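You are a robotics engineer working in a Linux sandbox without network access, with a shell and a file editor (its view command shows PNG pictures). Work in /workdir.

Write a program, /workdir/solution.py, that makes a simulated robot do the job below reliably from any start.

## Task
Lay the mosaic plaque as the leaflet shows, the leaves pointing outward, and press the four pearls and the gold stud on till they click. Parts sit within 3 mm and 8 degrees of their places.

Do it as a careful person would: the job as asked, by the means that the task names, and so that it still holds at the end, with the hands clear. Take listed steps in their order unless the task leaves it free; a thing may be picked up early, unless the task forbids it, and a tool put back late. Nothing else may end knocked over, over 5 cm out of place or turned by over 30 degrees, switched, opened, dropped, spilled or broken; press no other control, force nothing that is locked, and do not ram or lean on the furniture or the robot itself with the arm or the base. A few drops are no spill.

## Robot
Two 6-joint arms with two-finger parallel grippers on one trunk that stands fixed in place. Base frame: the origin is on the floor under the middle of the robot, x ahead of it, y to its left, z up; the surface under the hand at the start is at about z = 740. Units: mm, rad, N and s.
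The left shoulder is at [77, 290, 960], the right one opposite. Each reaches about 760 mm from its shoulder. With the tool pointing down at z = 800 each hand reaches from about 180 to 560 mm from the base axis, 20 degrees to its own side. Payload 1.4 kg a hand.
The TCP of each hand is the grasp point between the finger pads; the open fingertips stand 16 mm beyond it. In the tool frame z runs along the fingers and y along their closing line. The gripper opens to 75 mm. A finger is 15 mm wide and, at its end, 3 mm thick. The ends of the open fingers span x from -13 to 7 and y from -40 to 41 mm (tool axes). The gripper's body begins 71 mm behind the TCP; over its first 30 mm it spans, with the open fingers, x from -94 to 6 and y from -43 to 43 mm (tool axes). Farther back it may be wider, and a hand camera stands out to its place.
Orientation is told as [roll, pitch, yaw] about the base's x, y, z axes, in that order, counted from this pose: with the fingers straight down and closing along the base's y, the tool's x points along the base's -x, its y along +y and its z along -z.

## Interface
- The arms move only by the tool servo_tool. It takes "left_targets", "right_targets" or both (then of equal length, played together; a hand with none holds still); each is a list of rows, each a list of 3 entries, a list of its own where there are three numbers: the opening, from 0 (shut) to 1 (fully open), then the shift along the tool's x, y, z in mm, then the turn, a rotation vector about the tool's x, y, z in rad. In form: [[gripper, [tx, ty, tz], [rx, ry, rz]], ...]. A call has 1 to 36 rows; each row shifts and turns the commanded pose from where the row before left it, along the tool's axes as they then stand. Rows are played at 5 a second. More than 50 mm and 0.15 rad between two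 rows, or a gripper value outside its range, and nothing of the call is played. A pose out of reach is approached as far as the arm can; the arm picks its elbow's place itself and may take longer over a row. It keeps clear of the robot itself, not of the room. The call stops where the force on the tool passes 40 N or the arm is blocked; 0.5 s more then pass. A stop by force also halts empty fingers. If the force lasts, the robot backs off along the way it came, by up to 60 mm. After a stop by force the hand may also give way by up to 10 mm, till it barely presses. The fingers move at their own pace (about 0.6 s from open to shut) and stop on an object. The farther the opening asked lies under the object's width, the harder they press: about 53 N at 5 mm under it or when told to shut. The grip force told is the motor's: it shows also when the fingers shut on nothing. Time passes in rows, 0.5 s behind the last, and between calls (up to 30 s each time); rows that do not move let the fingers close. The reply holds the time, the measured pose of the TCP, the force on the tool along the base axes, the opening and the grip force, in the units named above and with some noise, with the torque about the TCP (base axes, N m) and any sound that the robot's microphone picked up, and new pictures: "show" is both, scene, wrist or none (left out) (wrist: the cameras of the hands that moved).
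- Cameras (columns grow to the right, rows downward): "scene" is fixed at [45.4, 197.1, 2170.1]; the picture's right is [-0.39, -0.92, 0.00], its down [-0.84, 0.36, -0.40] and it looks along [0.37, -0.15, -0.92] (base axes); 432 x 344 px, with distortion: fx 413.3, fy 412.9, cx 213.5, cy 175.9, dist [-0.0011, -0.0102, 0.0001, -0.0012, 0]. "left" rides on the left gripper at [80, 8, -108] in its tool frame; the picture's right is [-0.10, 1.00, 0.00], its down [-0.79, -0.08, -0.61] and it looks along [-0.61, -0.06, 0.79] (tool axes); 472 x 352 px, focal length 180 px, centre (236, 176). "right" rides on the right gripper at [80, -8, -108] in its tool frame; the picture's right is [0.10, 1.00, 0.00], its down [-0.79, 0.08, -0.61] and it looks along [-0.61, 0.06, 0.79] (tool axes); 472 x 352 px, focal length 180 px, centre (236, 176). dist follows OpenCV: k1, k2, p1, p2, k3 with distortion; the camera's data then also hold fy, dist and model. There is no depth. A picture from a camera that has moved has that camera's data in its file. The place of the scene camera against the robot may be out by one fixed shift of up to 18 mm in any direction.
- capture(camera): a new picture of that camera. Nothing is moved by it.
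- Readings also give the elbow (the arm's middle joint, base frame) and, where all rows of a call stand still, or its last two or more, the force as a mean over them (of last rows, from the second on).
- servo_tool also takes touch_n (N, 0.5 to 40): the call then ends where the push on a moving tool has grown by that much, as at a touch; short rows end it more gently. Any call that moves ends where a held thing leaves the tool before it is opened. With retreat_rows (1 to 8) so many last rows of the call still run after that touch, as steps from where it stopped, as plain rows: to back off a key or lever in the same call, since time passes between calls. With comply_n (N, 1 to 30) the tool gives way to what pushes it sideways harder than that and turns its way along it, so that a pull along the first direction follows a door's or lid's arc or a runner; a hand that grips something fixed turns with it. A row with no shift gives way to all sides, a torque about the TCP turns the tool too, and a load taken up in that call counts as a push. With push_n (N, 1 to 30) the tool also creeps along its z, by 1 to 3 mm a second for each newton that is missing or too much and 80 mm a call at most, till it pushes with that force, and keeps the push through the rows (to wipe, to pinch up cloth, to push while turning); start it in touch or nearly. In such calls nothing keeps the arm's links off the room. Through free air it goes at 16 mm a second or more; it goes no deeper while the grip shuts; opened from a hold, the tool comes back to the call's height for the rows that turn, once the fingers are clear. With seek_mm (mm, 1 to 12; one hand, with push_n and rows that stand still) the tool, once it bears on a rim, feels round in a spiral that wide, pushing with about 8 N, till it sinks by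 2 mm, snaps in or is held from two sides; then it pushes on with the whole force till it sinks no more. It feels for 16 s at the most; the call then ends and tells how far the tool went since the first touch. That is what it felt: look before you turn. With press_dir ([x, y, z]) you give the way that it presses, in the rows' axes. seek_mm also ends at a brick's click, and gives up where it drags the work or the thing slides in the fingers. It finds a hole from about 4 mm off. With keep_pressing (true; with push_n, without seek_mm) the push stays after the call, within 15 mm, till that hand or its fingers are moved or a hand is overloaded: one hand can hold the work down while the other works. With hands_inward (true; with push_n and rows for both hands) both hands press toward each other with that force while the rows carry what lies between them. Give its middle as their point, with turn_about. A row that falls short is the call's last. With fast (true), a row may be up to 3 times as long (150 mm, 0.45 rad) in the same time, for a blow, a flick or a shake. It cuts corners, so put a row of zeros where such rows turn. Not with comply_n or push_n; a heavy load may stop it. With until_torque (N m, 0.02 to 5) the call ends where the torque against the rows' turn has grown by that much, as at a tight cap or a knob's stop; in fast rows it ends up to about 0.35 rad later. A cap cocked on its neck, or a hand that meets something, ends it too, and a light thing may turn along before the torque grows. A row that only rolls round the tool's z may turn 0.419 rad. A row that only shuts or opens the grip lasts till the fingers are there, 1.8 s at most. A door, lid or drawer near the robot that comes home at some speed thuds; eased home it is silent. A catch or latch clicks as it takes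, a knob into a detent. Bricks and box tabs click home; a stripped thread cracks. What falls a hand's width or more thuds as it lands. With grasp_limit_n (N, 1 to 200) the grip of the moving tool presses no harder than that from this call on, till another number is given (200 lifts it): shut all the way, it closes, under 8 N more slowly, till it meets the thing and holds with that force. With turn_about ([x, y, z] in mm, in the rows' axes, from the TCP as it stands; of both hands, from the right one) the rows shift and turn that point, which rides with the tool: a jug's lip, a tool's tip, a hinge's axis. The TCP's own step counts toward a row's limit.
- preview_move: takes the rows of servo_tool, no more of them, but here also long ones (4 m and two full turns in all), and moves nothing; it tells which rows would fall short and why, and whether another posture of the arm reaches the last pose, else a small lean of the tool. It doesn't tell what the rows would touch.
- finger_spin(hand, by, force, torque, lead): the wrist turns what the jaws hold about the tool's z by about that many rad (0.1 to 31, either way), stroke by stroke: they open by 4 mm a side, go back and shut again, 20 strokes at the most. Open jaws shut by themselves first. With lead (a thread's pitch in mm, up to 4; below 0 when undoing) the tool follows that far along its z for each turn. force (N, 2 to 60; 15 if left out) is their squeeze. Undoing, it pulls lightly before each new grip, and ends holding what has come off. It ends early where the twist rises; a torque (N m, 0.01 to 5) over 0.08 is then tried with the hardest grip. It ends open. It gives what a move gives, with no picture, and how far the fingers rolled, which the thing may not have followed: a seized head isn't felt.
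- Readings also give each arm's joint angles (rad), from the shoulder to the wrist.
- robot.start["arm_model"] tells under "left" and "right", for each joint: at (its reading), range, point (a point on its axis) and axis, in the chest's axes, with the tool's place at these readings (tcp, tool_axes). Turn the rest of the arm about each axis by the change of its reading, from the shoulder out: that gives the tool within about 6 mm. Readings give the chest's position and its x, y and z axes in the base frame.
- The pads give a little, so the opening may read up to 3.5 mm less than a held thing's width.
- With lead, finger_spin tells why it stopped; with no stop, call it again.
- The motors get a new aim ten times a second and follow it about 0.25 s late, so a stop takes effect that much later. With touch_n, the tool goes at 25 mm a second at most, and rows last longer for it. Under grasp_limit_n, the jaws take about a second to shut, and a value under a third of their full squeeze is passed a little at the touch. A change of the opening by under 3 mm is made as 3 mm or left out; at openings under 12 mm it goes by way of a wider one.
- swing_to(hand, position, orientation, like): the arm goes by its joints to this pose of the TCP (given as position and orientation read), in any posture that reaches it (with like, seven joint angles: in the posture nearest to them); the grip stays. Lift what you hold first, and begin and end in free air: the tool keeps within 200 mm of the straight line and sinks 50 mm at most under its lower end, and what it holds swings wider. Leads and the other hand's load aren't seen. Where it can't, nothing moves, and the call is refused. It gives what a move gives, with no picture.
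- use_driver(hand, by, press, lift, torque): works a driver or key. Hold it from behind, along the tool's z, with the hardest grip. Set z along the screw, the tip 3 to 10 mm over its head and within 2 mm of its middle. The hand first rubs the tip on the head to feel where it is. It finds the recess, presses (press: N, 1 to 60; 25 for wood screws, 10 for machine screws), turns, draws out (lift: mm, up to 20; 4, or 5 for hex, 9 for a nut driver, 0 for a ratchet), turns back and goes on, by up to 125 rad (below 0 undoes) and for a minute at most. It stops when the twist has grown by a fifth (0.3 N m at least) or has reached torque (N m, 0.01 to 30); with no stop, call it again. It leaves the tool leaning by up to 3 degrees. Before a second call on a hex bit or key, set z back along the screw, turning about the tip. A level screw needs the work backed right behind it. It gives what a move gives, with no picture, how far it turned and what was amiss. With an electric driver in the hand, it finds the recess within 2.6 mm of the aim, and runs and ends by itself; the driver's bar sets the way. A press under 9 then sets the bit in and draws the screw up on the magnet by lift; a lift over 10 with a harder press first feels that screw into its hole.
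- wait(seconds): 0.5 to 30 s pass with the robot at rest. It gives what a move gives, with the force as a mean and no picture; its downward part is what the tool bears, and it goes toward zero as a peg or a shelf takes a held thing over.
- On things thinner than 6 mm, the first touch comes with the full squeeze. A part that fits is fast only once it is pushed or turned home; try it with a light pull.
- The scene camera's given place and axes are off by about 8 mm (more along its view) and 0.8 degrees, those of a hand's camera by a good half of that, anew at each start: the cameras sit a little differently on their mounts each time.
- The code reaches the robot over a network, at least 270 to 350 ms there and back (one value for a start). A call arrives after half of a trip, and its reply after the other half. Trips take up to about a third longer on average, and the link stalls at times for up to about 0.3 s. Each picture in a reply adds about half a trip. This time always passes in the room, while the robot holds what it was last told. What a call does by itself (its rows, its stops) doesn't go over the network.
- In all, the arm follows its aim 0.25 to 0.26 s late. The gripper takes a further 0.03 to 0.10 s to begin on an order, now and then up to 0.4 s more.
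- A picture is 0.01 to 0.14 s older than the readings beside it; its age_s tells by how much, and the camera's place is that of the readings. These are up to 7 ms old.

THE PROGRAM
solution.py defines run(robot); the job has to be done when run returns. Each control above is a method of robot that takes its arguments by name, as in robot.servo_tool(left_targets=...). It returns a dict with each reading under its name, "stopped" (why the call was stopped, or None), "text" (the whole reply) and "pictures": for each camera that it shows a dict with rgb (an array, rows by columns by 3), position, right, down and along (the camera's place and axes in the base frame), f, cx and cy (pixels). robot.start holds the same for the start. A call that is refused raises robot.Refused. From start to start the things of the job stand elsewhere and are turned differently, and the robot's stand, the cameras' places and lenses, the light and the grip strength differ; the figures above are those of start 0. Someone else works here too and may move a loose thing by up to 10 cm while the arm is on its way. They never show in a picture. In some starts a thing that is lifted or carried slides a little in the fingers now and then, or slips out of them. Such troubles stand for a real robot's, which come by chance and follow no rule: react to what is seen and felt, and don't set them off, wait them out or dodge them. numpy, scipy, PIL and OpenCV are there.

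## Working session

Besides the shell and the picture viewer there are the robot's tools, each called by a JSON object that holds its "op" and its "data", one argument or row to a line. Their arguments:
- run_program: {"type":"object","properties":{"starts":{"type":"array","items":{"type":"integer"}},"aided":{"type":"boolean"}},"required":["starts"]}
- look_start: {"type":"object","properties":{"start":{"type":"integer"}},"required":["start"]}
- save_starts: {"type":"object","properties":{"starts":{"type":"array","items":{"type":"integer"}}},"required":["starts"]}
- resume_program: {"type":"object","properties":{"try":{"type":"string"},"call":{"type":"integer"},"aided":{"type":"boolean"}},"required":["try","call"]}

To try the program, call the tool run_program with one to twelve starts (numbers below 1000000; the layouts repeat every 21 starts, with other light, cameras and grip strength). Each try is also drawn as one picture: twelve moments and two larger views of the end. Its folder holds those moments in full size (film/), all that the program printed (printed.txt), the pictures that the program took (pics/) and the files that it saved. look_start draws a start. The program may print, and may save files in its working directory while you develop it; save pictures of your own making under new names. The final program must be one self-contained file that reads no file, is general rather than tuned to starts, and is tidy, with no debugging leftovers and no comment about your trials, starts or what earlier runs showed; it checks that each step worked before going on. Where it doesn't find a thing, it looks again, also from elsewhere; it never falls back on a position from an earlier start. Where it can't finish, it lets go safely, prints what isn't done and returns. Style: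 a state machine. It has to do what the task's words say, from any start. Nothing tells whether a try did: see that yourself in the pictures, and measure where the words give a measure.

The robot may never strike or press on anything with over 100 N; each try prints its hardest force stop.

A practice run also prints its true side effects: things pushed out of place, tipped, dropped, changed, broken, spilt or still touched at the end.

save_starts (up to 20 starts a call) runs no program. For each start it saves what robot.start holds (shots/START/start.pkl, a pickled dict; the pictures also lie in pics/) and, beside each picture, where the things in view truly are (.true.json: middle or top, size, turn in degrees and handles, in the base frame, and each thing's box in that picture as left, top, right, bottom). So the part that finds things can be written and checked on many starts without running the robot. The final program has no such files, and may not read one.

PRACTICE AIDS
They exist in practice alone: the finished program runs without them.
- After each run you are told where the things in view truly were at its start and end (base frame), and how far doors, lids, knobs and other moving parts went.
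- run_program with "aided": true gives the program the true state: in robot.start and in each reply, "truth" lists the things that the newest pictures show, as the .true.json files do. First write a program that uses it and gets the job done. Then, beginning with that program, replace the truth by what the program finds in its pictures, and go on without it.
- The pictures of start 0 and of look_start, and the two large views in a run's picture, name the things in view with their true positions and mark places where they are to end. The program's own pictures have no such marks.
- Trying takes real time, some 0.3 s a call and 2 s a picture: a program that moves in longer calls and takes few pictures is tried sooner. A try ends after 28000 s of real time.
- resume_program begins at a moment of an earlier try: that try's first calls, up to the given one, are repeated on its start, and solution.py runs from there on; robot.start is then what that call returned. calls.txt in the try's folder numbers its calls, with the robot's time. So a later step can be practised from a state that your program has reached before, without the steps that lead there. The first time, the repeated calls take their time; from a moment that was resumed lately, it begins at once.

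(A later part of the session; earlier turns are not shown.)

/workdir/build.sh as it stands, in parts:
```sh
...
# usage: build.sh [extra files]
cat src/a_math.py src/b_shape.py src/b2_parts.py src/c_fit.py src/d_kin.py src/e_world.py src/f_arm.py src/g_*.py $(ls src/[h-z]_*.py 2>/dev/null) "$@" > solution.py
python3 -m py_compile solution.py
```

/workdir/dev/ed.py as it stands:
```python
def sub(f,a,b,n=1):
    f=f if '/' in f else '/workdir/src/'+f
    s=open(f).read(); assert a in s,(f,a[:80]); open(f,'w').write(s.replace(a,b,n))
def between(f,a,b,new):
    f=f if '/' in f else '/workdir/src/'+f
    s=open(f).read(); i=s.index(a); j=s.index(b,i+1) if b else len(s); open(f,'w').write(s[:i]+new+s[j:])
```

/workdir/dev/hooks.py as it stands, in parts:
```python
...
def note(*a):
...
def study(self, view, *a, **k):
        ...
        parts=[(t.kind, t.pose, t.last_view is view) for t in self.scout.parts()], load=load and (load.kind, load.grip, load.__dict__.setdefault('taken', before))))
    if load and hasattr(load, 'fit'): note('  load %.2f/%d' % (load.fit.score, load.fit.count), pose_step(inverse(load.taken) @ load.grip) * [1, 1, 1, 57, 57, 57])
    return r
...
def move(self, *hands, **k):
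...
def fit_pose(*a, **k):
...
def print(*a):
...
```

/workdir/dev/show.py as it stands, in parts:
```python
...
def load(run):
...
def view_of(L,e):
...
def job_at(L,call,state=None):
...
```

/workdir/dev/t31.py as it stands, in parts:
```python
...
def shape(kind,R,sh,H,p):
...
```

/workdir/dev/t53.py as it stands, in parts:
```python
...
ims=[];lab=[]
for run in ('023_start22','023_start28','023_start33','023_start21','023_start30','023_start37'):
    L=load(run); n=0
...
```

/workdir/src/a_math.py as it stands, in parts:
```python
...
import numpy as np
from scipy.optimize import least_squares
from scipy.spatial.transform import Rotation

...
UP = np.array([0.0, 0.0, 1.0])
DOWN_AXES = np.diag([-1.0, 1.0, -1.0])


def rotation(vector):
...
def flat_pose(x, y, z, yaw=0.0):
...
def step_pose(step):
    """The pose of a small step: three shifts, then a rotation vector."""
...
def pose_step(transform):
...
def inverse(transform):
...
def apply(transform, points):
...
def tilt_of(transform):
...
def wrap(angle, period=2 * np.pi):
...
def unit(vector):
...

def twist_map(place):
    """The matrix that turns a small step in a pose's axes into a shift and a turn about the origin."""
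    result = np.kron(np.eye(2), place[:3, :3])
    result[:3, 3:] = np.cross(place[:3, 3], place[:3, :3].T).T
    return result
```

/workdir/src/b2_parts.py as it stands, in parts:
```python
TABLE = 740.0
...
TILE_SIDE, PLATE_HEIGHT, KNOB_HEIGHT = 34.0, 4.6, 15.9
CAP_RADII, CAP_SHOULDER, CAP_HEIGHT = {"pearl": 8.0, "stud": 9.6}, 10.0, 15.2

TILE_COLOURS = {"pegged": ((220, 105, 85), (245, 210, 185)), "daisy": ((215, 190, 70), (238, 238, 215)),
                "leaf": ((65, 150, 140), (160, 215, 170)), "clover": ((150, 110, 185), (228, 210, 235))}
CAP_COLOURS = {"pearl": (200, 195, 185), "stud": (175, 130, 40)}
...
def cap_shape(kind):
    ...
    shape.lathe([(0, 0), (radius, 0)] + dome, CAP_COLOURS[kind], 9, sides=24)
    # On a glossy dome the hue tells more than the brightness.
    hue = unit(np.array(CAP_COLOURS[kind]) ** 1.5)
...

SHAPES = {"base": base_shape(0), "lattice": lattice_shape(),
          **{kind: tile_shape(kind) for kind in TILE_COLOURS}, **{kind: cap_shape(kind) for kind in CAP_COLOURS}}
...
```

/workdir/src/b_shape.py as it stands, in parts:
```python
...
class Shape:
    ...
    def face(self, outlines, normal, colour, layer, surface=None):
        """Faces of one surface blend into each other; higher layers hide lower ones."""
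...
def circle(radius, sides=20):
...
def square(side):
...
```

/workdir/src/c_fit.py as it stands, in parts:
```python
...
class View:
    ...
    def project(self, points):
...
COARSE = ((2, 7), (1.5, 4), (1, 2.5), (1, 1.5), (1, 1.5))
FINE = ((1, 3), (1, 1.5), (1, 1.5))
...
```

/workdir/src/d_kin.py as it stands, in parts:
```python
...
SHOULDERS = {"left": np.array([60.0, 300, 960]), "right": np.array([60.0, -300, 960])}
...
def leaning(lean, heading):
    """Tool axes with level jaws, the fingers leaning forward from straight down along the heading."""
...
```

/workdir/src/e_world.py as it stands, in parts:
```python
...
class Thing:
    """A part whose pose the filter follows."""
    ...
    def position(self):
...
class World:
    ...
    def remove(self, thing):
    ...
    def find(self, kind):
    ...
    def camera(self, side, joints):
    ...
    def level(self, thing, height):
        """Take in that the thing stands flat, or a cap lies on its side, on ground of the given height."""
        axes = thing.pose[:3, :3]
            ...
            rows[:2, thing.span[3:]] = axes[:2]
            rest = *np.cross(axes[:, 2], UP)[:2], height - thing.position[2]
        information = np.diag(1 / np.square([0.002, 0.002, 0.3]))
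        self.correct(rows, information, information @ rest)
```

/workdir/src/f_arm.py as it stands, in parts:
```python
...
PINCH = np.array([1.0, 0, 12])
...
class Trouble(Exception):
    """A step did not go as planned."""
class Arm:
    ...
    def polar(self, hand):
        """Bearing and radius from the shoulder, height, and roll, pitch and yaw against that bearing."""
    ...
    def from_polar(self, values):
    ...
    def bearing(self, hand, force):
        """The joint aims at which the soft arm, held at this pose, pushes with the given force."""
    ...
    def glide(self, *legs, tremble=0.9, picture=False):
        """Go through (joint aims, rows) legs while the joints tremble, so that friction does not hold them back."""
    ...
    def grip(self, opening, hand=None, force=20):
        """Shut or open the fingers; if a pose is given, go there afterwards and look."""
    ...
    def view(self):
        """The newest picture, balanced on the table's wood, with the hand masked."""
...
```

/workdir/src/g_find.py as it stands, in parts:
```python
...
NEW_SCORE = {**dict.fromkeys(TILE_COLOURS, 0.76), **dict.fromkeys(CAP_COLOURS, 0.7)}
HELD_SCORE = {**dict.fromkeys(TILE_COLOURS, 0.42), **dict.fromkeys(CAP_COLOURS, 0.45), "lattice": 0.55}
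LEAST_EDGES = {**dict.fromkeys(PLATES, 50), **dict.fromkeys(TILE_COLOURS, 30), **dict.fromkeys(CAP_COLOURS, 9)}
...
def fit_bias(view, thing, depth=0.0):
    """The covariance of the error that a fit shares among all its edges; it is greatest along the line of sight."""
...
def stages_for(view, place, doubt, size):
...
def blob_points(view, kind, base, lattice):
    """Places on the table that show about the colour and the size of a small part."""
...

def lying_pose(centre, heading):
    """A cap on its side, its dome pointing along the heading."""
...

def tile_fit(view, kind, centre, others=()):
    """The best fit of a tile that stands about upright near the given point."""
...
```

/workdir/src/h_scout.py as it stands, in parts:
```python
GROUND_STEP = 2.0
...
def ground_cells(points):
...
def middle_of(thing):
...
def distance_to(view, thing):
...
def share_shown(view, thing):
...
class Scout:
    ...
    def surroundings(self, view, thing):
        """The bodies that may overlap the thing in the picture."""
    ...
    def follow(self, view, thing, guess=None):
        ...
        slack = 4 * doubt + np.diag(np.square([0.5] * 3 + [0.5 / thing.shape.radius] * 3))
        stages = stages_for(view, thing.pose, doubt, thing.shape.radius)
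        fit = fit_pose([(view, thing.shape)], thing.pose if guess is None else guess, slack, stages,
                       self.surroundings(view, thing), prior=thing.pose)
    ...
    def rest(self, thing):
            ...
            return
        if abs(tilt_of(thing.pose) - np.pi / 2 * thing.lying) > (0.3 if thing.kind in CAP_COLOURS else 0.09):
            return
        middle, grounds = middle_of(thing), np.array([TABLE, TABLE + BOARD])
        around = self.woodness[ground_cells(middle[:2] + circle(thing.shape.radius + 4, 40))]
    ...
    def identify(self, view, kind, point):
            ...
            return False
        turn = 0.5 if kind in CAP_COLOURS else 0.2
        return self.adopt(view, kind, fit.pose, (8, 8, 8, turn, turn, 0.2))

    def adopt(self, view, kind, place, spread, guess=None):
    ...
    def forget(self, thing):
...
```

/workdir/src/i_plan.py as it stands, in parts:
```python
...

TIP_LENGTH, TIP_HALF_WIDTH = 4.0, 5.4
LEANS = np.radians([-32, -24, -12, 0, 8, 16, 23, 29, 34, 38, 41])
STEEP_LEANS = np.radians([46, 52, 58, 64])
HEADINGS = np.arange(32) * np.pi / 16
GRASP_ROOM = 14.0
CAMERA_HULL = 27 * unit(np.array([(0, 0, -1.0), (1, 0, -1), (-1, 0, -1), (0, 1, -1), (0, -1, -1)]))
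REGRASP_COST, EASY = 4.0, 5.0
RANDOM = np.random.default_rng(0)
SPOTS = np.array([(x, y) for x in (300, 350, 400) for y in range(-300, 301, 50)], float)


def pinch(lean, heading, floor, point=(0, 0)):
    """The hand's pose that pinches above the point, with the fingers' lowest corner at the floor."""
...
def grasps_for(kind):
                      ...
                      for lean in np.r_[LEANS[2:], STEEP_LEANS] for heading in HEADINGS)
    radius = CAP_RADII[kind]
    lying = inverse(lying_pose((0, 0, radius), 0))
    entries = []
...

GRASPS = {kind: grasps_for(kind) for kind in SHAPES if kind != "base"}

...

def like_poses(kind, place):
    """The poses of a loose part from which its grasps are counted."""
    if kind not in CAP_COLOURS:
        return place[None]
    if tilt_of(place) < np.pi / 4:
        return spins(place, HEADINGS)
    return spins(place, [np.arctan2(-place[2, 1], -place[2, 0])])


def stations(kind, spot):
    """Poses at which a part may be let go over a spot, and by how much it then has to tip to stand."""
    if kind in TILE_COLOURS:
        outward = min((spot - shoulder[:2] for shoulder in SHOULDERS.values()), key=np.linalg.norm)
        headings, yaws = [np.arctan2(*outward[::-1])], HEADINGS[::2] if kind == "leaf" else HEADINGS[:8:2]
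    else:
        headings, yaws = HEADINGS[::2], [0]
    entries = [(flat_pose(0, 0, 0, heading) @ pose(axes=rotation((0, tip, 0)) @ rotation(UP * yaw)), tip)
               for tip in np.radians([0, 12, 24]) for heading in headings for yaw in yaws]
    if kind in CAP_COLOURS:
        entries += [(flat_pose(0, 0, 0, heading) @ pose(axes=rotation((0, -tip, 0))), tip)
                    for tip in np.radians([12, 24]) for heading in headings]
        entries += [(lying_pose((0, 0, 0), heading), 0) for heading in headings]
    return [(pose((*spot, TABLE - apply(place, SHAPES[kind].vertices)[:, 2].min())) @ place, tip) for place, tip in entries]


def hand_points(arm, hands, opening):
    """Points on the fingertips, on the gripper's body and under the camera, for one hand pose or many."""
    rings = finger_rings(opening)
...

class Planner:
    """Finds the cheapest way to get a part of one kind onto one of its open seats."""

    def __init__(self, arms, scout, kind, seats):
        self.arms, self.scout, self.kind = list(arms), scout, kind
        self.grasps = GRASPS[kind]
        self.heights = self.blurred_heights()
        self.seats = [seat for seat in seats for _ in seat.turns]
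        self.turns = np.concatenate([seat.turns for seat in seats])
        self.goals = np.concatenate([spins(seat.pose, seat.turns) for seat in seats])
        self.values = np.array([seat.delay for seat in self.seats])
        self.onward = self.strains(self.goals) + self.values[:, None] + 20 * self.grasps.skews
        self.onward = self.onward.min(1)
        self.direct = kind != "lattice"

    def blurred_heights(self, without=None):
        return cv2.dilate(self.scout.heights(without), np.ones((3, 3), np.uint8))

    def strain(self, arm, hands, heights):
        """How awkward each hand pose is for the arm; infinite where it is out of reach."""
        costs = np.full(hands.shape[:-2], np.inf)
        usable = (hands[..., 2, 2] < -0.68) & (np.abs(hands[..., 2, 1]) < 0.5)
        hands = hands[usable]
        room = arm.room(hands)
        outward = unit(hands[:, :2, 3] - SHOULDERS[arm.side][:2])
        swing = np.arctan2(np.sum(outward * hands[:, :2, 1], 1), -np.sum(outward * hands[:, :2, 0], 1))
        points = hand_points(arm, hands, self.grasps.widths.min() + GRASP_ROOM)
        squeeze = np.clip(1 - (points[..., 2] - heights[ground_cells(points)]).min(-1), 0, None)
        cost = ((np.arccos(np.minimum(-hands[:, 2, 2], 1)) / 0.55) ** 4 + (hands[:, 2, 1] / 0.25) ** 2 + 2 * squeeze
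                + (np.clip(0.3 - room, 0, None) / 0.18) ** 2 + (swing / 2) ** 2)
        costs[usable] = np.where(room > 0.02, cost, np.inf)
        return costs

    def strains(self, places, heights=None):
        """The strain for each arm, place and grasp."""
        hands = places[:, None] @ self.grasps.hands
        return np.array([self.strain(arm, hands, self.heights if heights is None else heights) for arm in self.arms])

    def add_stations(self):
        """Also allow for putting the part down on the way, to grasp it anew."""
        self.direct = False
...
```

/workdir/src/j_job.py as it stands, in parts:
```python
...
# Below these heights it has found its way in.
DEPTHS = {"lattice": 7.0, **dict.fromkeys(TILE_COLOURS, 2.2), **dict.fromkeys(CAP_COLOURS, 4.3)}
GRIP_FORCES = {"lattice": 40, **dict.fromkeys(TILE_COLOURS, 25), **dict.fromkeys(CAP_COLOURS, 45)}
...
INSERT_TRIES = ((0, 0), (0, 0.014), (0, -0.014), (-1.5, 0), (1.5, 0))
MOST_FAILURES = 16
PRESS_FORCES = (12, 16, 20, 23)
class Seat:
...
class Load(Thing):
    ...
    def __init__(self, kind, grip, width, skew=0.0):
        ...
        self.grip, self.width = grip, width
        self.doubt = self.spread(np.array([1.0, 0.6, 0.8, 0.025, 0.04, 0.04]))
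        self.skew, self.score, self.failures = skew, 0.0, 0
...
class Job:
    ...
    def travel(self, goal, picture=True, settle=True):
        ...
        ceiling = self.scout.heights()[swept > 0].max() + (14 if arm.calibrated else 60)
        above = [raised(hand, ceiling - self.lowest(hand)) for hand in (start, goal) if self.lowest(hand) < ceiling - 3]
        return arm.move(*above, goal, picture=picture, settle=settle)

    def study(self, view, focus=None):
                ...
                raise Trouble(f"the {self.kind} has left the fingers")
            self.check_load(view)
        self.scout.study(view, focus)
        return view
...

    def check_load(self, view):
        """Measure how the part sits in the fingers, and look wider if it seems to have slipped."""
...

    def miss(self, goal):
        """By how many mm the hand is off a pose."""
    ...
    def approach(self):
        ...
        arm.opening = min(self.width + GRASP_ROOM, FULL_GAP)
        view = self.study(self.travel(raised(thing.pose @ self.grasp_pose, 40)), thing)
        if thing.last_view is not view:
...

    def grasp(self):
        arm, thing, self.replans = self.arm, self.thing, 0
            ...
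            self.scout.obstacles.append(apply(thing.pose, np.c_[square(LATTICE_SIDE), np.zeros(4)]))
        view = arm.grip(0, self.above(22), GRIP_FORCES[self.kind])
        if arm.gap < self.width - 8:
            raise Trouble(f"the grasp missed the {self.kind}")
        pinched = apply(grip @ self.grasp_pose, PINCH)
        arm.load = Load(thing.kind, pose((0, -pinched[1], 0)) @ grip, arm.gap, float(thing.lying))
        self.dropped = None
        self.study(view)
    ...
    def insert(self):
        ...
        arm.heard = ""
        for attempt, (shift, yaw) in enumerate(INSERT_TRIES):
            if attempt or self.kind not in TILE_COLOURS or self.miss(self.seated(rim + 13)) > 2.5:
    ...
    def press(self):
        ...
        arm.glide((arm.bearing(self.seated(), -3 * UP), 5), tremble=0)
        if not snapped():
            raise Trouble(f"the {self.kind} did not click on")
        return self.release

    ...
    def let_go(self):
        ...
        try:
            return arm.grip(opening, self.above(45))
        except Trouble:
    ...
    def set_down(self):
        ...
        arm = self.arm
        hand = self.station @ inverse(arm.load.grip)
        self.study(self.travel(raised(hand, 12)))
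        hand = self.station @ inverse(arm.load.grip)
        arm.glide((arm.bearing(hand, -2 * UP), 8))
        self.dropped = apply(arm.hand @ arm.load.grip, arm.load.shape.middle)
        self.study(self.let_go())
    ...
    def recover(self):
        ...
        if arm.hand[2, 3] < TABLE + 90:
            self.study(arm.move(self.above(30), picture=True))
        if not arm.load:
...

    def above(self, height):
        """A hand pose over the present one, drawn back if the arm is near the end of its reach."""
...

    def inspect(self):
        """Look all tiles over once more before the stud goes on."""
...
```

View /workdir/v/a.png

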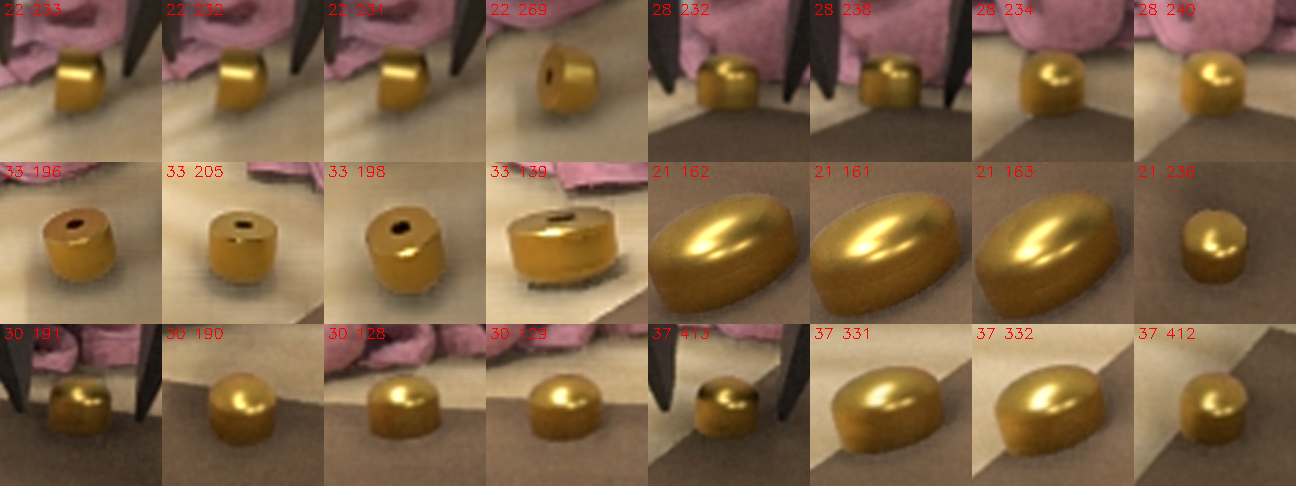

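```bash
cd /workdir/dev; cp -r ../src /workdir/src_v23; cat > p1.py <<'E'
from ed import *
sub('b2_parts.py','''    # On a glossy dome''','''    shape.face([np.c_[circle(HOLE_RADIUS, 12), np.zeros(12)]], -UP, (35, 28, 20), 10)
    # On a glossy dome''')
sub('b2_parts.py','''CAP_RADII, CAP_SHOULDER, CAP_HEIGHT = {"pearl": 8.0, "stud": 9.6}, 10.0, 15.2
''','''CAP_RADII, CAP_SHOULDER, CAP_HEIGHT, HOLE_RADIUS = {"pearl": 8.0, "stud": 9.6}, 10.0, 15.2, 2.65
''')
between('g_find.py','def lying_pose','def tile_fit','''def cap_pose(centre, tilt, heading=0.0):
    """A pearl or the stud with its dome tilted from straight up toward the heading."""
    return flat_pose(*centre, heading) @ pose(axes=rotation((0, tilt, 0))) @ pose(-CAP_MIDDLE)


def cap_slack(view, place, slack):
    """A cap's faint outline could be matched at any size and tilt, so a fit is held near those that are expected."""
    sight = unit(apply(inverse(place), view.camera[:3, 3]) - CAP_MIDDLE)
    rows = np.r_[[np.r_[sight, np.cross(CAP_MIDDLE, sight)] / 2.5], np.c_[np.zeros((2, 3)), place[:2, :3]] / 0.05]
    return np.linalg.inv(np.linalg.inv(slack) + rows.T @ rows)


def shows_hole(view, centre):
    """Whether a cap that stands at this point has a dark spot on top."""
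    def brightness(radius):
        pixels = view.project(centre + np.c_[circle(radius, 12), np.full(12, CAP_HEIGHT / 2)]).astype(np.float32)
        return cv2.remap(view.rgb, pixels[None], None, cv2.INTER_LINEAR)[0].max(1)

    return brightness(1.5).min() < 0.62 * np.percentile(brightness(6), 25)


def cap_fit(view, kind, centre, others=(), known=None):
    """The best fit of a cap whose middle is near the given point: upright, upside down, or tipped over."""
    def fit_from(guess, stages):
        slack = cap_slack(view, guess, np.diag(np.square([4, 4, 4, 0.25, 0.25, 0.01])))
        return fit_pose([(view, SHAPES[kind])], guess, slack, stages, others)

    first = fit_from(cap_pose(centre, 0) if known is None else known, COARSE[1:])
    if first.score < 0.25:
        return first
    centre = apply(first.pose, CAP_MIDDLE)
    guesses = [cap_pose(centre, np.pi * shows_hole(view, centre))]
    if first.misfit > 0.12:
        guesses += [cap_pose(centre, tilt, k * np.pi / 4) for tilt in (np.pi / 2, 2.1) for k in range(8)]
    fits = [fit_from(guess, COARSE[2:]) for guess in guesses]
    if known is not None and abs(known[2, 2]) < 0.8:
        return min([first] + fits, key=lambda fit: fit.misfit + 0.04 * (fit is not first))
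    return min(fits, key=lambda fit: fit.misfit + 0.05 * (fit is not fits[0]))


''')
sub('b2_parts.py','''TILE_COLOURS = {''','''CAP_MIDDLE = CAP_HEIGHT / 2 * UP

TILE_COLOURS = {''')
sub('b2_parts.py','''2.65

CAP_MIDDLE''','''2.65
CAP_MIDDLE''')
sub('h_scout.py','''        stages = stages_for(view, thing.pose, doubt, thing.shape.radius)
''','''        if thing.kind in CAP_COLOURS:
            slack = cap_slack(view, thing.pose, slack)
        stages = stages_for(view, thing.pose, doubt, thing.shape.radius)
''')
sub('h_scout.py','''        turn = 0.5 if kind in CAP_COLOURS else 0.2
        return self.adopt(view, kind, fit.pose, (8, 8, 8, turn, turn, 0.2))
''','''        return self.adopt(view, kind, fit.pose, (8, 8, 8, 0.2, 0.2, 0.2))

    def review(self, view, cap):
        """From close by it shows better which way up a cap is; if it was mistaken, it is taken in anew."""
        fit = cap_fit(view, cap.kind, middle_of(cap), self.surroundings(view, cap), cap.pose)
        if fit.score < NEW_SCORE[cap.kind] or fit.pose[:3, 2] @ cap.pose[:3, 2] > 0.87:
            return False
        self.world.remove(cap)
        self.adopt(view, cap.kind, fit.pose, (4, 4, 4, 0.2, 0.2, 0.2))
        return True
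''')
sub('h_scout.py','''        if abs(tilt_of(thing.pose) - np.pi / 2 * thing.lying) > (0.3 if thing.kind in CAP_COLOURS else 0.09):
            return
''','''        if abs(wrap(tilt_of(thing.pose), np.pi / 2)) > (0.25 if thing.kind in CAP_COLOURS else 0.09):
            return
''')
sub('e_world.py','''        """Take in that the thing stands flat, or a cap lies on its side, on ground of the given height."""''','''        """Take in that the thing stands flat, or a cap lies on its side or its dome, on ground of the given height."""''')
sub('e_world.py','''            rest = *np.cross(axes[:, 2], UP)[:2], height - thing.position[2]
''','''            rest = *np.cross(axes[:, 2] * axes[2, 2], UP)[:2], height + CAP_HEIGHT * (axes[2, 2] < 0) - thing.position[2]
''')
sub('i_plan.py','inverse(lying_pose((0, 0, radius), 0))','inverse(cap_pose((0, 0, radius), np.pi / 2))')
E
python3 p1.py; cd ..; ./build.sh dev/hooks.py; cd dev; cat c2.py | head -12; cat > t65.py <<'E'
from show import *
import glob,collections
C=collections.Counter(); rng=np.random.default_rng(0); bad=[]
for d in sorted(glob.glob('/workdir/runs/023_*')):
    L=load(d.split('/')[-1]); n=d[-2:]
    for e in L['views']:
        if e['state'] not in ('calibrate','approach','search','find_dropped','recover'): continue
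        v=None
        c=[(k,P) for k,P,f in e['parts'] if k in CAP_COLOURS and P[2,3]<756 and (k=='stud' or not(n=='37' and e['call']>136))]
        if n=='37' and 136<e['call']<245: c.append(('pearl',pose((297,-143,740))))
        for k,P in c:
            v=v or view_of(L,e); t=Thing(k,P); dd=distance_to(v,t)
            if dd>300 or share_shown(v,t)<.9: continue
            pts=[p for p in blob_points(v,k,None,None) if np.linalg.norm(np.cross(middle_of(t)-v.camera[:3,3],unit(p-v.camera[:3,3])))<8]
            key=(k,n if k=='stud' else 'wood' if P[2,3]<744 else 'board','near' if dd<200 else 'far')
            if not pts: C[key+('noblob',)]+=1; continue
            f=cap_fit(v,k,pts[0]); r='low' if f.score<.7 else '%d'%(30*round(57.3*tilt_of(f.pose)/30))
            C[key+(r,)]+=1
G=collections.defaultdict(list)
for k in sorted(C): G[k[:3]].append('%s:%d'%(k[3],C[k]))
for k in G: print(*k,*G[k])
E
time python3 t65.py
```

```text
import os
os.environ['OMP_NUM_THREADS']='1';os.environ['OPENBLAS_NUM_THREADS']='1'
import sys,pickle,time,glob,json
sys.path.insert(0,'/workdir/dev')
from mont import mont
from plot import plot
for f in sorted(glob.glob('/workdir/src/*.py'),key=lambda f:f.replace('b2_','b_z')): exec(compile(open(f).read(),f,'exec'))
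np.set_printoptions(precision=2,suppress=True,linewidth=200)
class Stub:
    def __init__(s,start): s.start=start
def overlay(v,bodies,z=3,active=None,crop=None,at=None):
    im=cv2.resize(v.rgb[:,:,::-1].clip(0,255).astype(np.uint8),None,fx=z,fy=z,interpolation=cv2.INTER_CUBIC)
pearl board far 0:38 90:1 low:1 noblob:1
pearl board near 0:50 low:11 noblob:1
pearl wood far 0:13 90:1 low:1 noblob:2
pearl wood near 0:30 90:1 low:8 noblob:10
stud 21 far 0:5
stud 21 near 0:4
stud 22 far 0:2 120:9 noblob:2
stud 22 near 120:9 90:1
stud 28 far 0:6 90:1
stud 28 near 0:24
stud 30 far 0:3
stud 30 near 0:2
stud 33 far 0:15
stud 33 near 0:3
stud 37 far 0:2
stud 37 near 0:2
real	0m39.019s
user	0m38.611s
sys	0m0.316s
```

```bash
cd /workdir/dev; cat > t66.py <<'E'
from show import *
import glob,collections
G=collections.defaultdict(list)
for d in sorted(glob.glob('/workdir/runs/023_*')):
    L=load(d.split('/')[-1]); n=d[-2:]
    for e in L['views']:
        if e['state'] not in ('calibrate','approach','search','find_dropped','recover'): continue
        v=None
        for k,P in [(k,P) for k,P,f in e['parts'] if k in CAP_COLOURS and P[2,3]<756 and (k=='stud' or not(n=='37' and e['call']>136))]:
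            v=v or view_of(L,e); t=Thing(k,P); dd=distance_to(v,t)
            if dd>300 or share_shown(v,t)<.9: continue
            def fit_from(guess): return fit_pose([(v,SHAPES[k])],guess,cap_slack(v,guess,np.diag(np.square([4,4,4,.25,.25,.01]))),COARSE[1:])
            u=fit_from(cap_pose(middle_of(t),0)); 
            if u.score<.4: continue
            f=fit_from(cap_pose(apply(u.pose,CAP_MIDDLE),np.pi))
            def b(r): return cv2.remap(v.rgb,v.project(apply(f.pose,np.c_[circle(r,12),np.zeros(12)])).astype(np.float32)[None],None,cv2.INTER_LINEAR)[0].max(1)
            G[(k,n if k=='stud' else '')].append((100*b(1.2).min()/np.percentile(b(6),25),100*(f.misfit-u.misfit),dd))
for k in G:
    a=np.array(G[k]); print(k,len(a),np.percentile(a[:,0],[0,10,50,100]).round(),np.percentile(a[:,1],[0,10,50,100]).round())
print(np.array(G[('stud','33')]).round().T)
E
time python3 t66.py
```

```text
('pearl', '') 125 [ 80.  97. 113. 137.] [-12.   8.  12.  45.]
('stud', '21') 9 [100. 102. 129. 184.] [-3.  5. 10. 32.]
('stud', '22') 19 [ 86.  87.  99. 117.] [-1. -0.  8. 20.]
('stud', '28') 31 [115. 122. 135. 180.] [-6.  6. 14. 43.]
('stud', '30') 5 [114. 117. 122. 136.] [ 6.  6. 10. 15.]
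('stud', '33') 18 [10. 19. 34. 63.] [-7. -0.  4. 10.]
('stud', '37') 4 [122. 126. 141. 147.] [ 6.  7. 10. 13.]
[[ 48.  30.  63.  43.  41.  20.  40.  27.  10.  48.  35.  32.  17.  48.  20.  34.  31.  37.]
 [  3.  -7.  10.   6.   6.   2.   7.  -3.   2.   3.   6.   5.   4.   5.   1.   4.   5.   4.]
 [281. 213. 280. 292. 215. 230. 212. 158. 187. 216. 229. 186. 201. 215. 228. 212. 230. 218.]]
real	0m7.298s
user	0m7.029s
sys	0m0.256s
```

```bash
cd /workdir/dev; cat > p1.py <<'E'
from ed import *
between('g_find.py','def shows_hole','def tile_fit','''def shows_hole(view, place):
    """Whether the picture is dark where a cap at this pose has its hole."""
    def brightness(radius):
        pixels = view.project(apply(place, np.c_[circle(radius, 12), np.zeros(12)])).astype(np.float32)
        return cv2.remap(view.rgb, pixels[None], None, cv2.INTER_LINEAR)[0].max(1)

    return brightness(1.2).min() < 0.68 * np.percentile(brightness(6), 25)


def cap_fit(view, kind, centre, others=(), known=None):
    """The best fit of a cap whose middle is near the given point: upright, upside down, or tipped over.

    Where the picture leaves it open, a pose that is known beforehand wins, or else a standing one.
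    """
    def fit_from(guess, stages=COARSE[1:]):
        slack = cap_slack(view, guess, np.diag(np.square([4, 4, 4, 0.25, 0.25, 0.01])))
        return fit_pose([(view, SHAPES[kind])], guess, slack, stages, others)

    upright = fit_from(cap_pose(centre, 0))
    if upright.score < 0.25 and known is None:
        return upright
    centre = apply(upright.pose, CAP_MIDDLE)
    inverted = fit_from(cap_pose(centre, np.pi))
    fits = [inverted if shows_hole(view, inverted.pose) else upright]
    if known is not None and abs(known[2, 2]) < 0.9:
        fits.insert(0, fit_from(known))
    if fits[0].misfit > 0.14:
        fits += [fit_from(cap_pose(centre, tilt, heading), COARSE[2:]) for tilt in (np.pi / 2, 2.1) for heading in HEADINGS[::4]]
    return min(fits, key=lambda fit: fit.misfit + 0.06 * (fit is not fits[0]))


''')
sub('a_math.py','''DOWN_AXES = np.diag([-1.0, 1.0, -1.0])
''','''DOWN_AXES = np.diag([-1.0, 1.0, -1.0])
HEADINGS = np.arange(32) * np.pi / 16
''')
sub('a_math.py','from scipy.optimize import least_squares\n','')
sub('a_math.py','''1e-12)



def twist''','''1e-12)


def twist''')
between('i_plan.py','TIP_LENGTH','def pinch','''TIP_LENGTH, TIP_HALF_WIDTH = 4.0, 5.4
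LEANS = np.radians([-32, -24, -12, 0, 8, 16, 23, 29, 34, 38, 41])
STEEP_LEANS = np.radians([44, 47, 50, 57, 64])
GRASP_ROOM = 14.0
CAMERA_HULL = 23 * unit(np.array([(0, 0, -1.0), (1, 0, -1), (-1, 0, -1), (0, 1, -1), (0, -1, -1)]))
REGRASP_COST, FETCH_COST, EASY = 4.0, 16.0, 5.0
RANDOM = np.random.default_rng(0)
SPOTS = np.array([(x, y) for x in (300, 350, 400) for y in range(-300, 301, 50)], float)


''')
between('i_plan.py','''    radius = CAP_RADII[kind]
    lying''','GRASPS = {','''    # Caps are taken across their round wall: from above if they stand, else from wherever the table allows.
    hands = [(pinch(lean, 0, floor), cost + (lean < 0))
             for floor, cost in ((3.5, 0), (6.5, 1.5)) for lean in np.r_[LEANS[2:], STEEP_LEANS[:3]]]
    hands += [(pose(6 * UP, leaning(lean, 0)) @ pose(-PINCH - back * UP), back / 3)
              for back in (1, 3) for lean in np.radians(np.arange(56, 340, 6))]
    return Grasps((hand, 2 * CAP_RADII[kind], float(cost < 0 or index >= 24), cost) for index, (hand, cost) in enumerate(hands))


''')
E
python3 p1.py; python3 t65.py | grep stud
```

```text
stud 21 far 0:5
stud 21 near 0:4
stud 22 far 0:2 120:9 noblob:2
stud 22 near 120:9 90:1
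stud 28 far 0:6 90:1
stud 28 near 0:24
stud 30 far 0:3
stud 30 near 0:2
stud 33 far 180:14 90:1
stud 33 near 180:3
stud 37 far 0:2
stud 37 near 0:2
```

```bash
cd /workdir/dev; cat > p1.py <<'E'
from ed import *
sub('i_plan.py','4.0, 16.0, 5.0','4.0, 40.0, 5.0')
between('i_plan.py','''    hands = [(pinch(lean, 0, floor)''','GRASPS = {','''    width = 2 * CAP_RADII[kind]
    standing = [(pinch(lean, 0, floor), width, 0, cost + (lean < 0))
                for floor, cost in ((3.5, 0), (6.5, 1.5)) for lean in np.r_[LEANS[2:], STEEP_LEANS[:3]]]
    tipped = [(pose(6 * UP, leaning(lean, 0)) @ pose(-PINCH - back * UP), width, 1, back / 3)
              for back in (1, 3) for lean in np.radians(np.arange(56, 345, 6))]
    return Grasps(standing + tipped)


''')
between('i_plan.py','def like_poses','def hand_points','''def like_poses(kind, place):
    """The poses of a loose part from which its grasps are counted."""
    if kind not in CAP_COLOURS:
        return place[None]
    return spins(place, np.arctan2(-place[2, 1], -place[2, 0]) + HEADINGS)


def rest_poses(kind, spot):
    """The poses in which a part can come to rest on a spot of the table."""
    if kind in TILE_COLOURS:
        return list(spins(pose((*spot, TABLE)), HEADINGS[::2]))
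    lying = [cap_pose((*spot, TABLE + CAP_RADII[kind]), np.pi / 2, heading) for heading in HEADINGS[::2]]
    return lying + [cap_pose((*spot, TABLE + CAP_HEIGHT / 2), tilt) for tilt in (0, np.pi)]


def settling(kind, places):
    """For parts let go in these poses: which of the rest poses each takes, and by how much it tips on the way."""
    tilts = np.arccos(np.clip(places[..., 2, 2], -1, 1))
    if kind in TILE_COLOURS:
        yaws = np.arctan2(places[..., 1, 0] - places[..., 0, 1], places[..., 0, 0] + places[..., 1, 1])
        return np.round(yaws / HEADINGS[2]).astype(int) % 16, tilts
    quarters = np.round(tilts / (np.pi / 2)).astype(int)
    headings = np.round(np.arctan2(places[..., 1, 2], places[..., 0, 2]) / HEADINGS[2]).astype(int) % 16
    return np.where(quarters == 1, headings, 16 + quarters // 2), np.abs(tilts - quarters * np.pi / 2)


''')
between('i_plan.py','class Planner',None,'''class Planner:
    """Finds the cheapest way to get a part of one kind onto one of its open seats."""

    def __init__(self, arms, scout, kind, seats):
        self.arms, self.scout, self.kind = list(arms), scout, kind
        self.grasps = GRASPS[kind]
        self.heights = self.blurred_heights()
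        self.seats = [seat for seat in seats for _ in seat.turns]
        self.turns = np.concatenate([seat.turns for seat in seats])
        self.goals = np.concatenate([spins(seat.pose, seat.turns) for seat in seats])
        self.delays = np.array([seat.delay for seat in self.seats])
        # For each arm and grasp: the least cost from there on.
        self.onward = (self.strains(self.goals) + self.delays[:, None] + 30 * self.grasps.skews).min(1)
        self.direct = kind != "lattice"
        self.stations = self.station_strains = self.rest_values = None

    def blurred_heights(self, without=None):
        return cv2.dilate(self.scout.heights(without), np.ones((3, 3), np.uint8))

    def strain(self, arm, hands, heights):
        """How awkward each hand pose is for the arm; infinite where it is out of reach."""
        costs = np.full(hands.shape[:-2], np.inf)
        usable = (hands[..., 2, 2] < -0.62) & (np.abs(hands[..., 2, 1]) < 0.5)
        hands = hands[usable]
        room = arm.room(hands)
        outward = unit(hands[:, :2, 3] - SHOULDERS[arm.side][:2])
        swing = np.arctan2(np.sum(outward * hands[:, :2, 1], 1), -np.sum(outward * hands[:, :2, 0], 1))
        points = hand_points(arm, hands, self.grasps.widths.min() + GRASP_ROOM)
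        squeeze = np.clip(1 - (points[..., 2] - heights[ground_cells(points)]).min(-1), 0, None)
        cramp = (np.clip(0.3 - room, 0, None) / 0.18) ** 2 + (np.clip(0.16 - room, 0, None) / 0.05) ** 2
        lean = np.arccos(np.minimum(-hands[:, 2, 2], 1))
        cost = (lean / 0.55) ** 4 + (hands[:, 2, 1] / 0.25) ** 2 + 2 * squeeze + cramp + (swing / 2) ** 2
        costs[usable] = np.where(room > 0.02, cost, np.inf)
        return costs

    def strains(self, places, heights=None):
        """The strain for each arm, place and grasp."""
        hands = places[:, None] @ self.grasps.hands
        return np.array([self.strain(arm, hands, self.heights if heights is None else heights) for arm in self.arms])

    def add_stations(self):
        """Also allow for putting the part down on the way, up to three times, to grasp it anew."""
        self.direct = False
        free = cv2.distanceTransform((self.heights <= TABLE).astype(np.uint8), cv2.DIST_L2, 3) * GROUND_STEP
        crowding = np.clip(55 - free[ground_cells(SPOTS)], 0, None) / 10
        radii = np.array([np.linalg.norm(SPOTS - SHOULDERS[arm.side][:2], axis=1) for arm in self.arms])
        chosen = np.argsort(crowding + np.abs(radii - 400).max(0) / 60 + 100 * (crowding > 2.8))[:5]
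        self.stations = np.array([[pinch(lean, heading, TABLE + 5, spot) for lean in LEANS for heading in HEADINGS[::2]]
                                  for spot in SPOTS[chosen]])
        self.station_strains = np.array([self.strain(arm, self.stations, self.heights) for arm in self.arms])
        self.station_strains += REGRASP_COST + (crowding + 20 * (crowding > 2.8))[chosen, None]
        picks = np.array([[self.strains(like_poses(self.kind, place)).min(1) for place in rest_poses(self.kind, spot)]
                          for spot in SPOTS[chosen]])
        grips = np.linalg.inv(self.grasps.hands)
        for _ in range(3):
            self.rest_values = (picks + self.grasps.costs + self.onward).min((2, 3))
            self.onward = np.minimum(self.onward, self.station_costs(grips).min((1, 2)))

    def station_costs(self, grips):
        """The cost of going on by way of a station, for each arm, spot, hand pose and grip."""
        rests, tips = settling(self.kind, self.stations[0, :, None] @ grips)
        return self.station_strains[..., None] + self.rest_values[:, rests] + 3 * tips + (tips / 0.42) ** 8

    def pick(self, things, whim):
        """The cost and the part to take next, with the arm, the hand's pose in the part's axes and the grasp's width.

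        things maps each part to a cost of its own. With a whim above 0 the costs are blurred by that much, so that
        a failed grasp is not simply repeated.
        """
        plans = []
        for thing, extra in things.items():
            ways = [(thing.pose, self.onward[:, None])]
            if self.kind in CAP_COLOURS:
                # A tipped cap that is too far off for a proper grasp is fetched as if it stood.
                ways.append((cap_pose(middle_of(thing), 0), FETCH_COST + 30 * self.grasps.skews))
            for place, onward in ways:
                places = like_poses(self.kind, place)
                costs = self.strains(places, self.blurred_heights(thing)) + self.grasps.costs + onward
                index = np.unravel_index(np.argmin(costs + whim * RANDOM.random(costs.shape)), costs.shape)
                arm, spin, grasp = index
                plans.append((costs[index] + extra, costs[index], thing, self.arms[arm],
                              inverse(thing.pose) @ places[spin] @ self.grasps.hands[grasp], self.grasps.widths[grasp]))
        best = min(plans, key=lambda plan: plan[0])
        if self.direct and (best[1] > 2 * EASY or things[best[2]] > min(things.values()) + EASY):
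            self.add_stations()
            return self.pick(things, whim)
        return best[1:]

    def put(self, arm, anew):
        """The cost and the best goal for the part in hand: a seat and a turn on it, or else a hand pose on the table."""
        costs = self.strain(arm, self.goals @ inverse(arm.load.grip), self.heights) + self.delays
        costs += 30 * arm.load.skew + 100 * anew
        best = int(np.argmin(costs))
        if self.direct and costs[best] > 1.5 * EASY:
            self.add_stations()
        if self.stations is not None:
            detours = self.station_costs(arm.load.grip[None])[self.arms.index(arm), ..., 0]
            if detours.min() < costs[best]:
                return detours.min(), None, self.stations[np.unravel_index(np.argmin(detours), detours.shape)]
        return costs[best], self.seats[best], self.turns[best]
''')
J='j_job.py'
sub(J,'''        above = [raised(hand, ceiling - self.lowest(hand)) for hand in (start, goal) if self.lowest(hand) < ceiling - 3]
        return arm.move(*above, goal, picture=picture, settle=settle)
''','''        above = [self.over(hand, ceiling - self.lowest(hand)) for hand in (start, goal) if self.lowest(hand) < ceiling - 3]
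        return arm.move(*above, goal, picture=picture, settle=settle)

    def over(self, hand, height):
        """A hand pose over the given one, drawn back if the arm is near the end of its reach."""
        arm = self.arm
        hands = np.array([arm.from_polar(arm.polar(hand) + (0, shift, height, 0, 0, 0)) for shift in (0, -8, 8, -16, 16, -30)])
        return hands[np.argmax(arm.room(hands) > 0.02)]
''')
between(J,'    def above(self','    def inspect','')
s=open('/workdir/src/'+J).read()
s=s.replace('self.above(22)','self.over(arm.hand, 22)').replace('self.above(45)','self.over(arm.hand, 45)').replace('self.above(30)','self.over(arm.hand, 30)')
open('/workdir/src/'+J,'w').write(s)
between(J,'        view = self.study(self.travel(raised(thing.pose','    def grasp','''        view = self.study(self.travel(self.over(thing.pose @ self.grasp_pose, 40)), thing)
        self.replans += 1
        if self.replans < 4 and self.kind in CAP_COLOURS and thing in self.world.things and self.scout.review(view, thing):
            return self.choose
        if thing.last_view is not view:
            self.scout.forget(thing)
            self.replans = 0
            raise Trouble(f"the {self.kind} is not where it was")
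        change = pose_step(inverse(planned) @ thing.pose)
        moved = np.linalg.norm(change[:3]) > 3.5 or np.linalg.norm(change[3:]) > 0.12
        return self.choose if moved and self.replans < 4 else self.grasp

''')
sub(J,'''arm.gap, float(thing.lying))''','''arm.gap, float(tipped))''')
sub(J,'''        pinched = apply(grip @ self.grasp_pose, PINCH)
''','''        pinched = apply(grip @ self.grasp_pose, PINCH)
        tipped = self.kind in CAP_COLOURS and tilt_of(thing.pose) > 0.25
''')
between(J,'        hand = self.station @ inverse(arm.load.grip)\n        self.study','        self.dropped = apply(arm.hand @ arm.load.grip, arm','''        self.study(self.travel(raised(self.station, TABLE + 12 - self.lowest(self.station))))
        arm.glide((arm.bearing(raised(self.station, TABLE - self.lowest(self.station)), -2 * UP), 8))
''')
between(J,'    def check_load','    def miss','''    def load_fit(self, view, steps, slack):
        """The best fit of the part in the fingers, from guesses at these steps off its place."""
        load, hand = self.arm.load, view.camera @ inverse(self.arm.mount)
        load.pose = hand @ load.grip
        others = [(shape, place, 1) for shape, place, _ in self.scout.surroundings(view, load)]
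        fits = [fit_pose([(view, load.shape)], hand @ load.slipped(step), slack, FINE, others, 2, load.pose) for step in steps]
        return min(fits, key=lambda fit: fit.misfit)

    def check_cap(self, view):
        """A glossy cap shows too poorly in the fingers to be measured finely, so only a plain slip counts."""
        load = self.arm.load
        still = self.load_fit(view, NUDGES[:1], load.spread((0.3, 0.3, 0.3, 0.01, 0.01, 0.01)))
        if still.misfit > 0.3:
            fit = self.load_fit(view, SLIPS[2::5], load.spread((2, 0.5, 3, 0.02, 0.08, 0.02)))
            if fit.score > 0.75 and fit.misfit < still.misfit - 0.18:
                load.grip = load.grip @ inverse(load.pose) @ fit.pose

    def check_load(self, view):
        """Measure how the part sits in the fingers, and look wider if it seems to have slipped."""
        load = self.arm.load
        doubt = load.doubt + load.spread((0.3, 0.15, 0.3, 0.004, 0.015, 0.008))
        wide = load.spread((4, 1, 4, 0.08, 0.25, 0.2))
        fit = self.load_fit(view, NUDGES, 4 * doubt + load.spread((1, 0.5, 1, 0.02, 0.04, 0.04)))
        if fit.score < max(HELD_SCORE[load.kind], load.score - 0.15):
            far_fit = self.load_fit(view, SLIPS, wide)
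            if far_fit.misfit < fit.misfit - 0.05:
                fit, doubt = far_fit, wide
        load.score = fit.score
        if fit.score < HELD_SCORE[load.kind]:
            return
        soften = np.linalg.inv(np.eye(6) + fit.information @ fit_bias(view, load, 2.0))
        information = soften @ fit.information
        pull = soften @ (fit.information @ pose_step(inverse(load.pose) @ fit.pose) + fit.pull)
        if pull @ np.linalg.solve(information + information @ doubt @ information + 1e-6 * np.eye(6), pull) > 25:
            doubt = wide
        load.doubt = np.linalg.inv(information + np.linalg.inv(doubt))
        load.grip = load.grip @ step_pose(load.doubt @ pull)

''')
sub(J,'            self.check_load(view)\n','            (self.check_cap if self.kind in CAP_COLOURS else self.check_load)(view)\n')
sub(J,'self.spread(np.array([1.0, 0.6, 0.8, 0.025, 0.04, 0.04]))','self.spread((1.0, 0.6, 0.8, 0.025, 0.04, 0.04))')
sub('g_find.py','''HELD_SCORE = {**dict.fromkeys(TILE_COLOURS, 0.42), **dict.fromkeys(CAP_COLOURS, 0.45), "lattice": 0.55}''','''HELD_SCORE = {**dict.fromkeys(TILE_COLOURS, 0.42), "lattice": 0.55}''')
sub(J,'''MOST_FAILURES = 16''','''CAP_TRIES = ((0, 0), (-1.8, 0), (1.8, 0), (0, 0))
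MOST_FAILURES = 24''')
sub(J,'enumerate(INSERT_TRIES)','enumerate(CAP_TRIES if self.kind in CAP_COLOURS else INSERT_TRIES)')
sub(J,'**dict.fromkeys(CAP_COLOURS, 4.3)}','**dict.fromkeys(CAP_COLOURS, 5.0)}')
sub(J,'''        if not snapped():
            raise''','''        if not snapped():
            arm.load.failures += 1
            raise''')
sub('../dev/hooks.py' if 0 else '/workdir/dev/hooks.py',"if load and hasattr(load, 'fit'): note('  load %.2f/%d' % (load.fit.score, load.fit.count),","if load: note('  load %.2f' % load.score,")
E
python3 p1.py; cd ..; ./build.sh dev/hooks.py; cd dev; cat > t67.py <<'E'
from show import *
for run in ('22','28','33'):
    L=load('023_start'+run)
    c=[s[0] for s in L['states'] if s[1]=='choose' and any(t.kind=='stud' for t in job_at(L,s[0],'choose').world.things) and job_at(L,s[0],'choose').open_seats()[0].kind=='stud'][0]
    J=job_at(L,c,'choose'); t=J.world.find('stud'); print(run,c,middle_of(t).round(),t.pose[:3,2].round(2))
    P={'22':t.pose,'28':t.pose,'33':cap_pose(middle_of(t),np.pi)}[run]
    if run=='22': P=pose((669,-30,748))@pose(axes=Rotation.align_vectors([[.08,-.86,-.51]],[UP])[0].as_matrix())@pose(-CAP_MIDDLE)
    t.pose=P
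    for step in range(5):
        t0=time.time(); pl=J.planner('stud'); cost,_,arm,G,w=pl.pick({t:0},0); H=t.pose@G
        print('  pick %.1f %s lean %.0f head %.0f room %.2f low %.1f'%(cost,arm.side,57*np.arccos(-H[2,2]),57*np.arctan2(-H[1,0],-H[0,0]),arm.room(H[None])[0],hand_points(arm,H,30)[:16,2].min()),'%.1fs'%(time.time()-t0),end=' ')
        arm.load=Load('stud',inverse(G),19,float(tilt_of(t.pose)>.25)); c2,seat,goal=pl.put(arm,False); arm.load=None
        if seat: print('seat %.1f'%c2); break
        Q=goal@inverse(G); r,tip=settling('stud',Q); spot=apply(goal,PINCH)[:2].round()
        print('station %.1f'%c2,spot,'lean %.0f rest %d tip %.0f'%(57*np.arccos(-goal[2,2]),r,57*tip)); t.pose=rest_poses('stud',spot)[r]
E
python3 t67.py; python3 t46.py
```

```text
22 225 [662. -32. 749.] [-0.1  -0.92 -0.37]
  pick 31.9 right lean 41 head 92 room 0.18 low 737.2 0.4s station 14.3 [300. 100.] lean 0 rest 11 tip 4
  pick 10.1 right lean 38 head 67 room 0.34 low 743.9 0.4s station 7.6 [ 300. -100.] lean 32 rest 16 tip 20
  pick 1.2 left lean 16 head -56 room 0.33 low 743.5 0.0s seat 1.1
28 225 [ 689. -116.  751.] [-0.83 -0.56  0.  ]
  pick 12.8 right lean 45 head 45 room 0.32 low 742.3 0.4s station 7.6 [ 350. -150.] lean 24 rest 16 tip 22
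  pick 1.6 right lean 8 head 22 room 0.45 low 743.5 0.0s seat 1.5
33 181 [663. -40. 750.] [-0.    0.02  1.  ]
  pick 25.9 right lean 50 head -0 room 0.10 low 747.0 0.4s station 15.9 [300. -50.] lean 24 rest 12 tip 16
  pick 10.9 right lean 38 head 90 room 0.24 low 743.9 0.4s station 8.2 [300.  50.] lean 32 rest 16 tip 20
  pick 1.1 left lean 8 head -56 room 0.41 low 743.5 0.0s seat 1.1
0 la:20 pe:1 pe:2 da:(26° 1-3 i0),1,(21° 5-14 i0),1 le:11,2,8,10 cl:1,1,(20° 7-16 i0),(21° 3-10 i0) st: 1s
1 la:20 pe:1 pe:2 da:2,(17° 2-3 i0),4,2 le:2,2,8,11 cl:1,2,1,2 st: 0s
2 la:20 pe:1 pe:3 da:2,2,2,2 le:(19° 2-4 i0),2,2,3 cl:1,2,2,2 st: 0s
3 la:20 pe:1 pe:3 da:2,1,3,2 le:2,(25° 6-13 i0),5,9 cl:3,(16° 2-8 i0),1,2 st: 1s
4 la:20 pe:1 pe:2 da:1,1,4,2 le:8,2,8,11 cl:1,1,12,2 st: 1s
5 la:20 pe:1 pe:2 da:1,1,1,3 le:10,(16° 5-12 i0),2,9 cl:1,1,1,1 st: 1s
6 la:19 pe:1 pe:3 da:2,2,3,2 le:12,6,7,9 cl:1,2,1,2 st: 0s
7 la:20 pe:1 pe:2 da:1,1,2,3 le:2,12,8,13 cl:2,1,1,2 st: 0s
8 la:19 pe:1 pe:3 da:2,3,2,2 le:11,2,2,8 cl:1,2,(20° 2-2 i0),2 st: 1s
9 la:20 pe:1 pe:1 da:1,1,2,2 le:1,7,2,11 cl:1,1,1,2 st: 0s
10 la:19 pe:1 pe:3 da:2,2,2,2 le:2,3,3,(17° 9-13 i0) cl:1,2,1,2 st: 1s
11 la:20 pe:1 pe:1 da:1,1,3,2 le:2,2,10,5 cl:1,2,2,2 st: 0s
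12 la:20 pe:1 pe:4 da:1,1,1,2 le:2,2,8,10 cl:1,1,1,2 st: 0s
13 la:20 pe:1 pe:3 da:2,2,2,2 le:2,(15° 9-12 i0),2,8 cl:2,2,2,2 st: 1s
14 la:20 pe:1 pe:2 da:1,1,1,1 le:1,2,6,11 cl:1,(14° 1-2 i0),1,1 st: 1s
15 la:19 pe:1 pe:1 da:1,1,1,1 le:6,9,2,9 cl:1,1,1,1 st: 0s
16 la:20 pe:1 pe:2 da:1,(18° 5-13 i0),2,(22° 4-11 i0) le:2,2,2,11 cl:1,1,2,2 st: 1s
17 la:20 pe:1 pe:1 da:1,(14° 1-2 i0),2,2 le:1,2,12,11 cl:3,1,1,2 st: 1s
18 la:20 pe:1 pe:1 da:1,1,2,2 le:1,2,(16° 6-14 i0),10 cl:1,1,1,2 st: 0s
19 la:19 pe:1 pe:(22° 4-8 i0) da:2,2,2,2 le:2,2,2,8 cl:4,2,2,2 st: 0s
```

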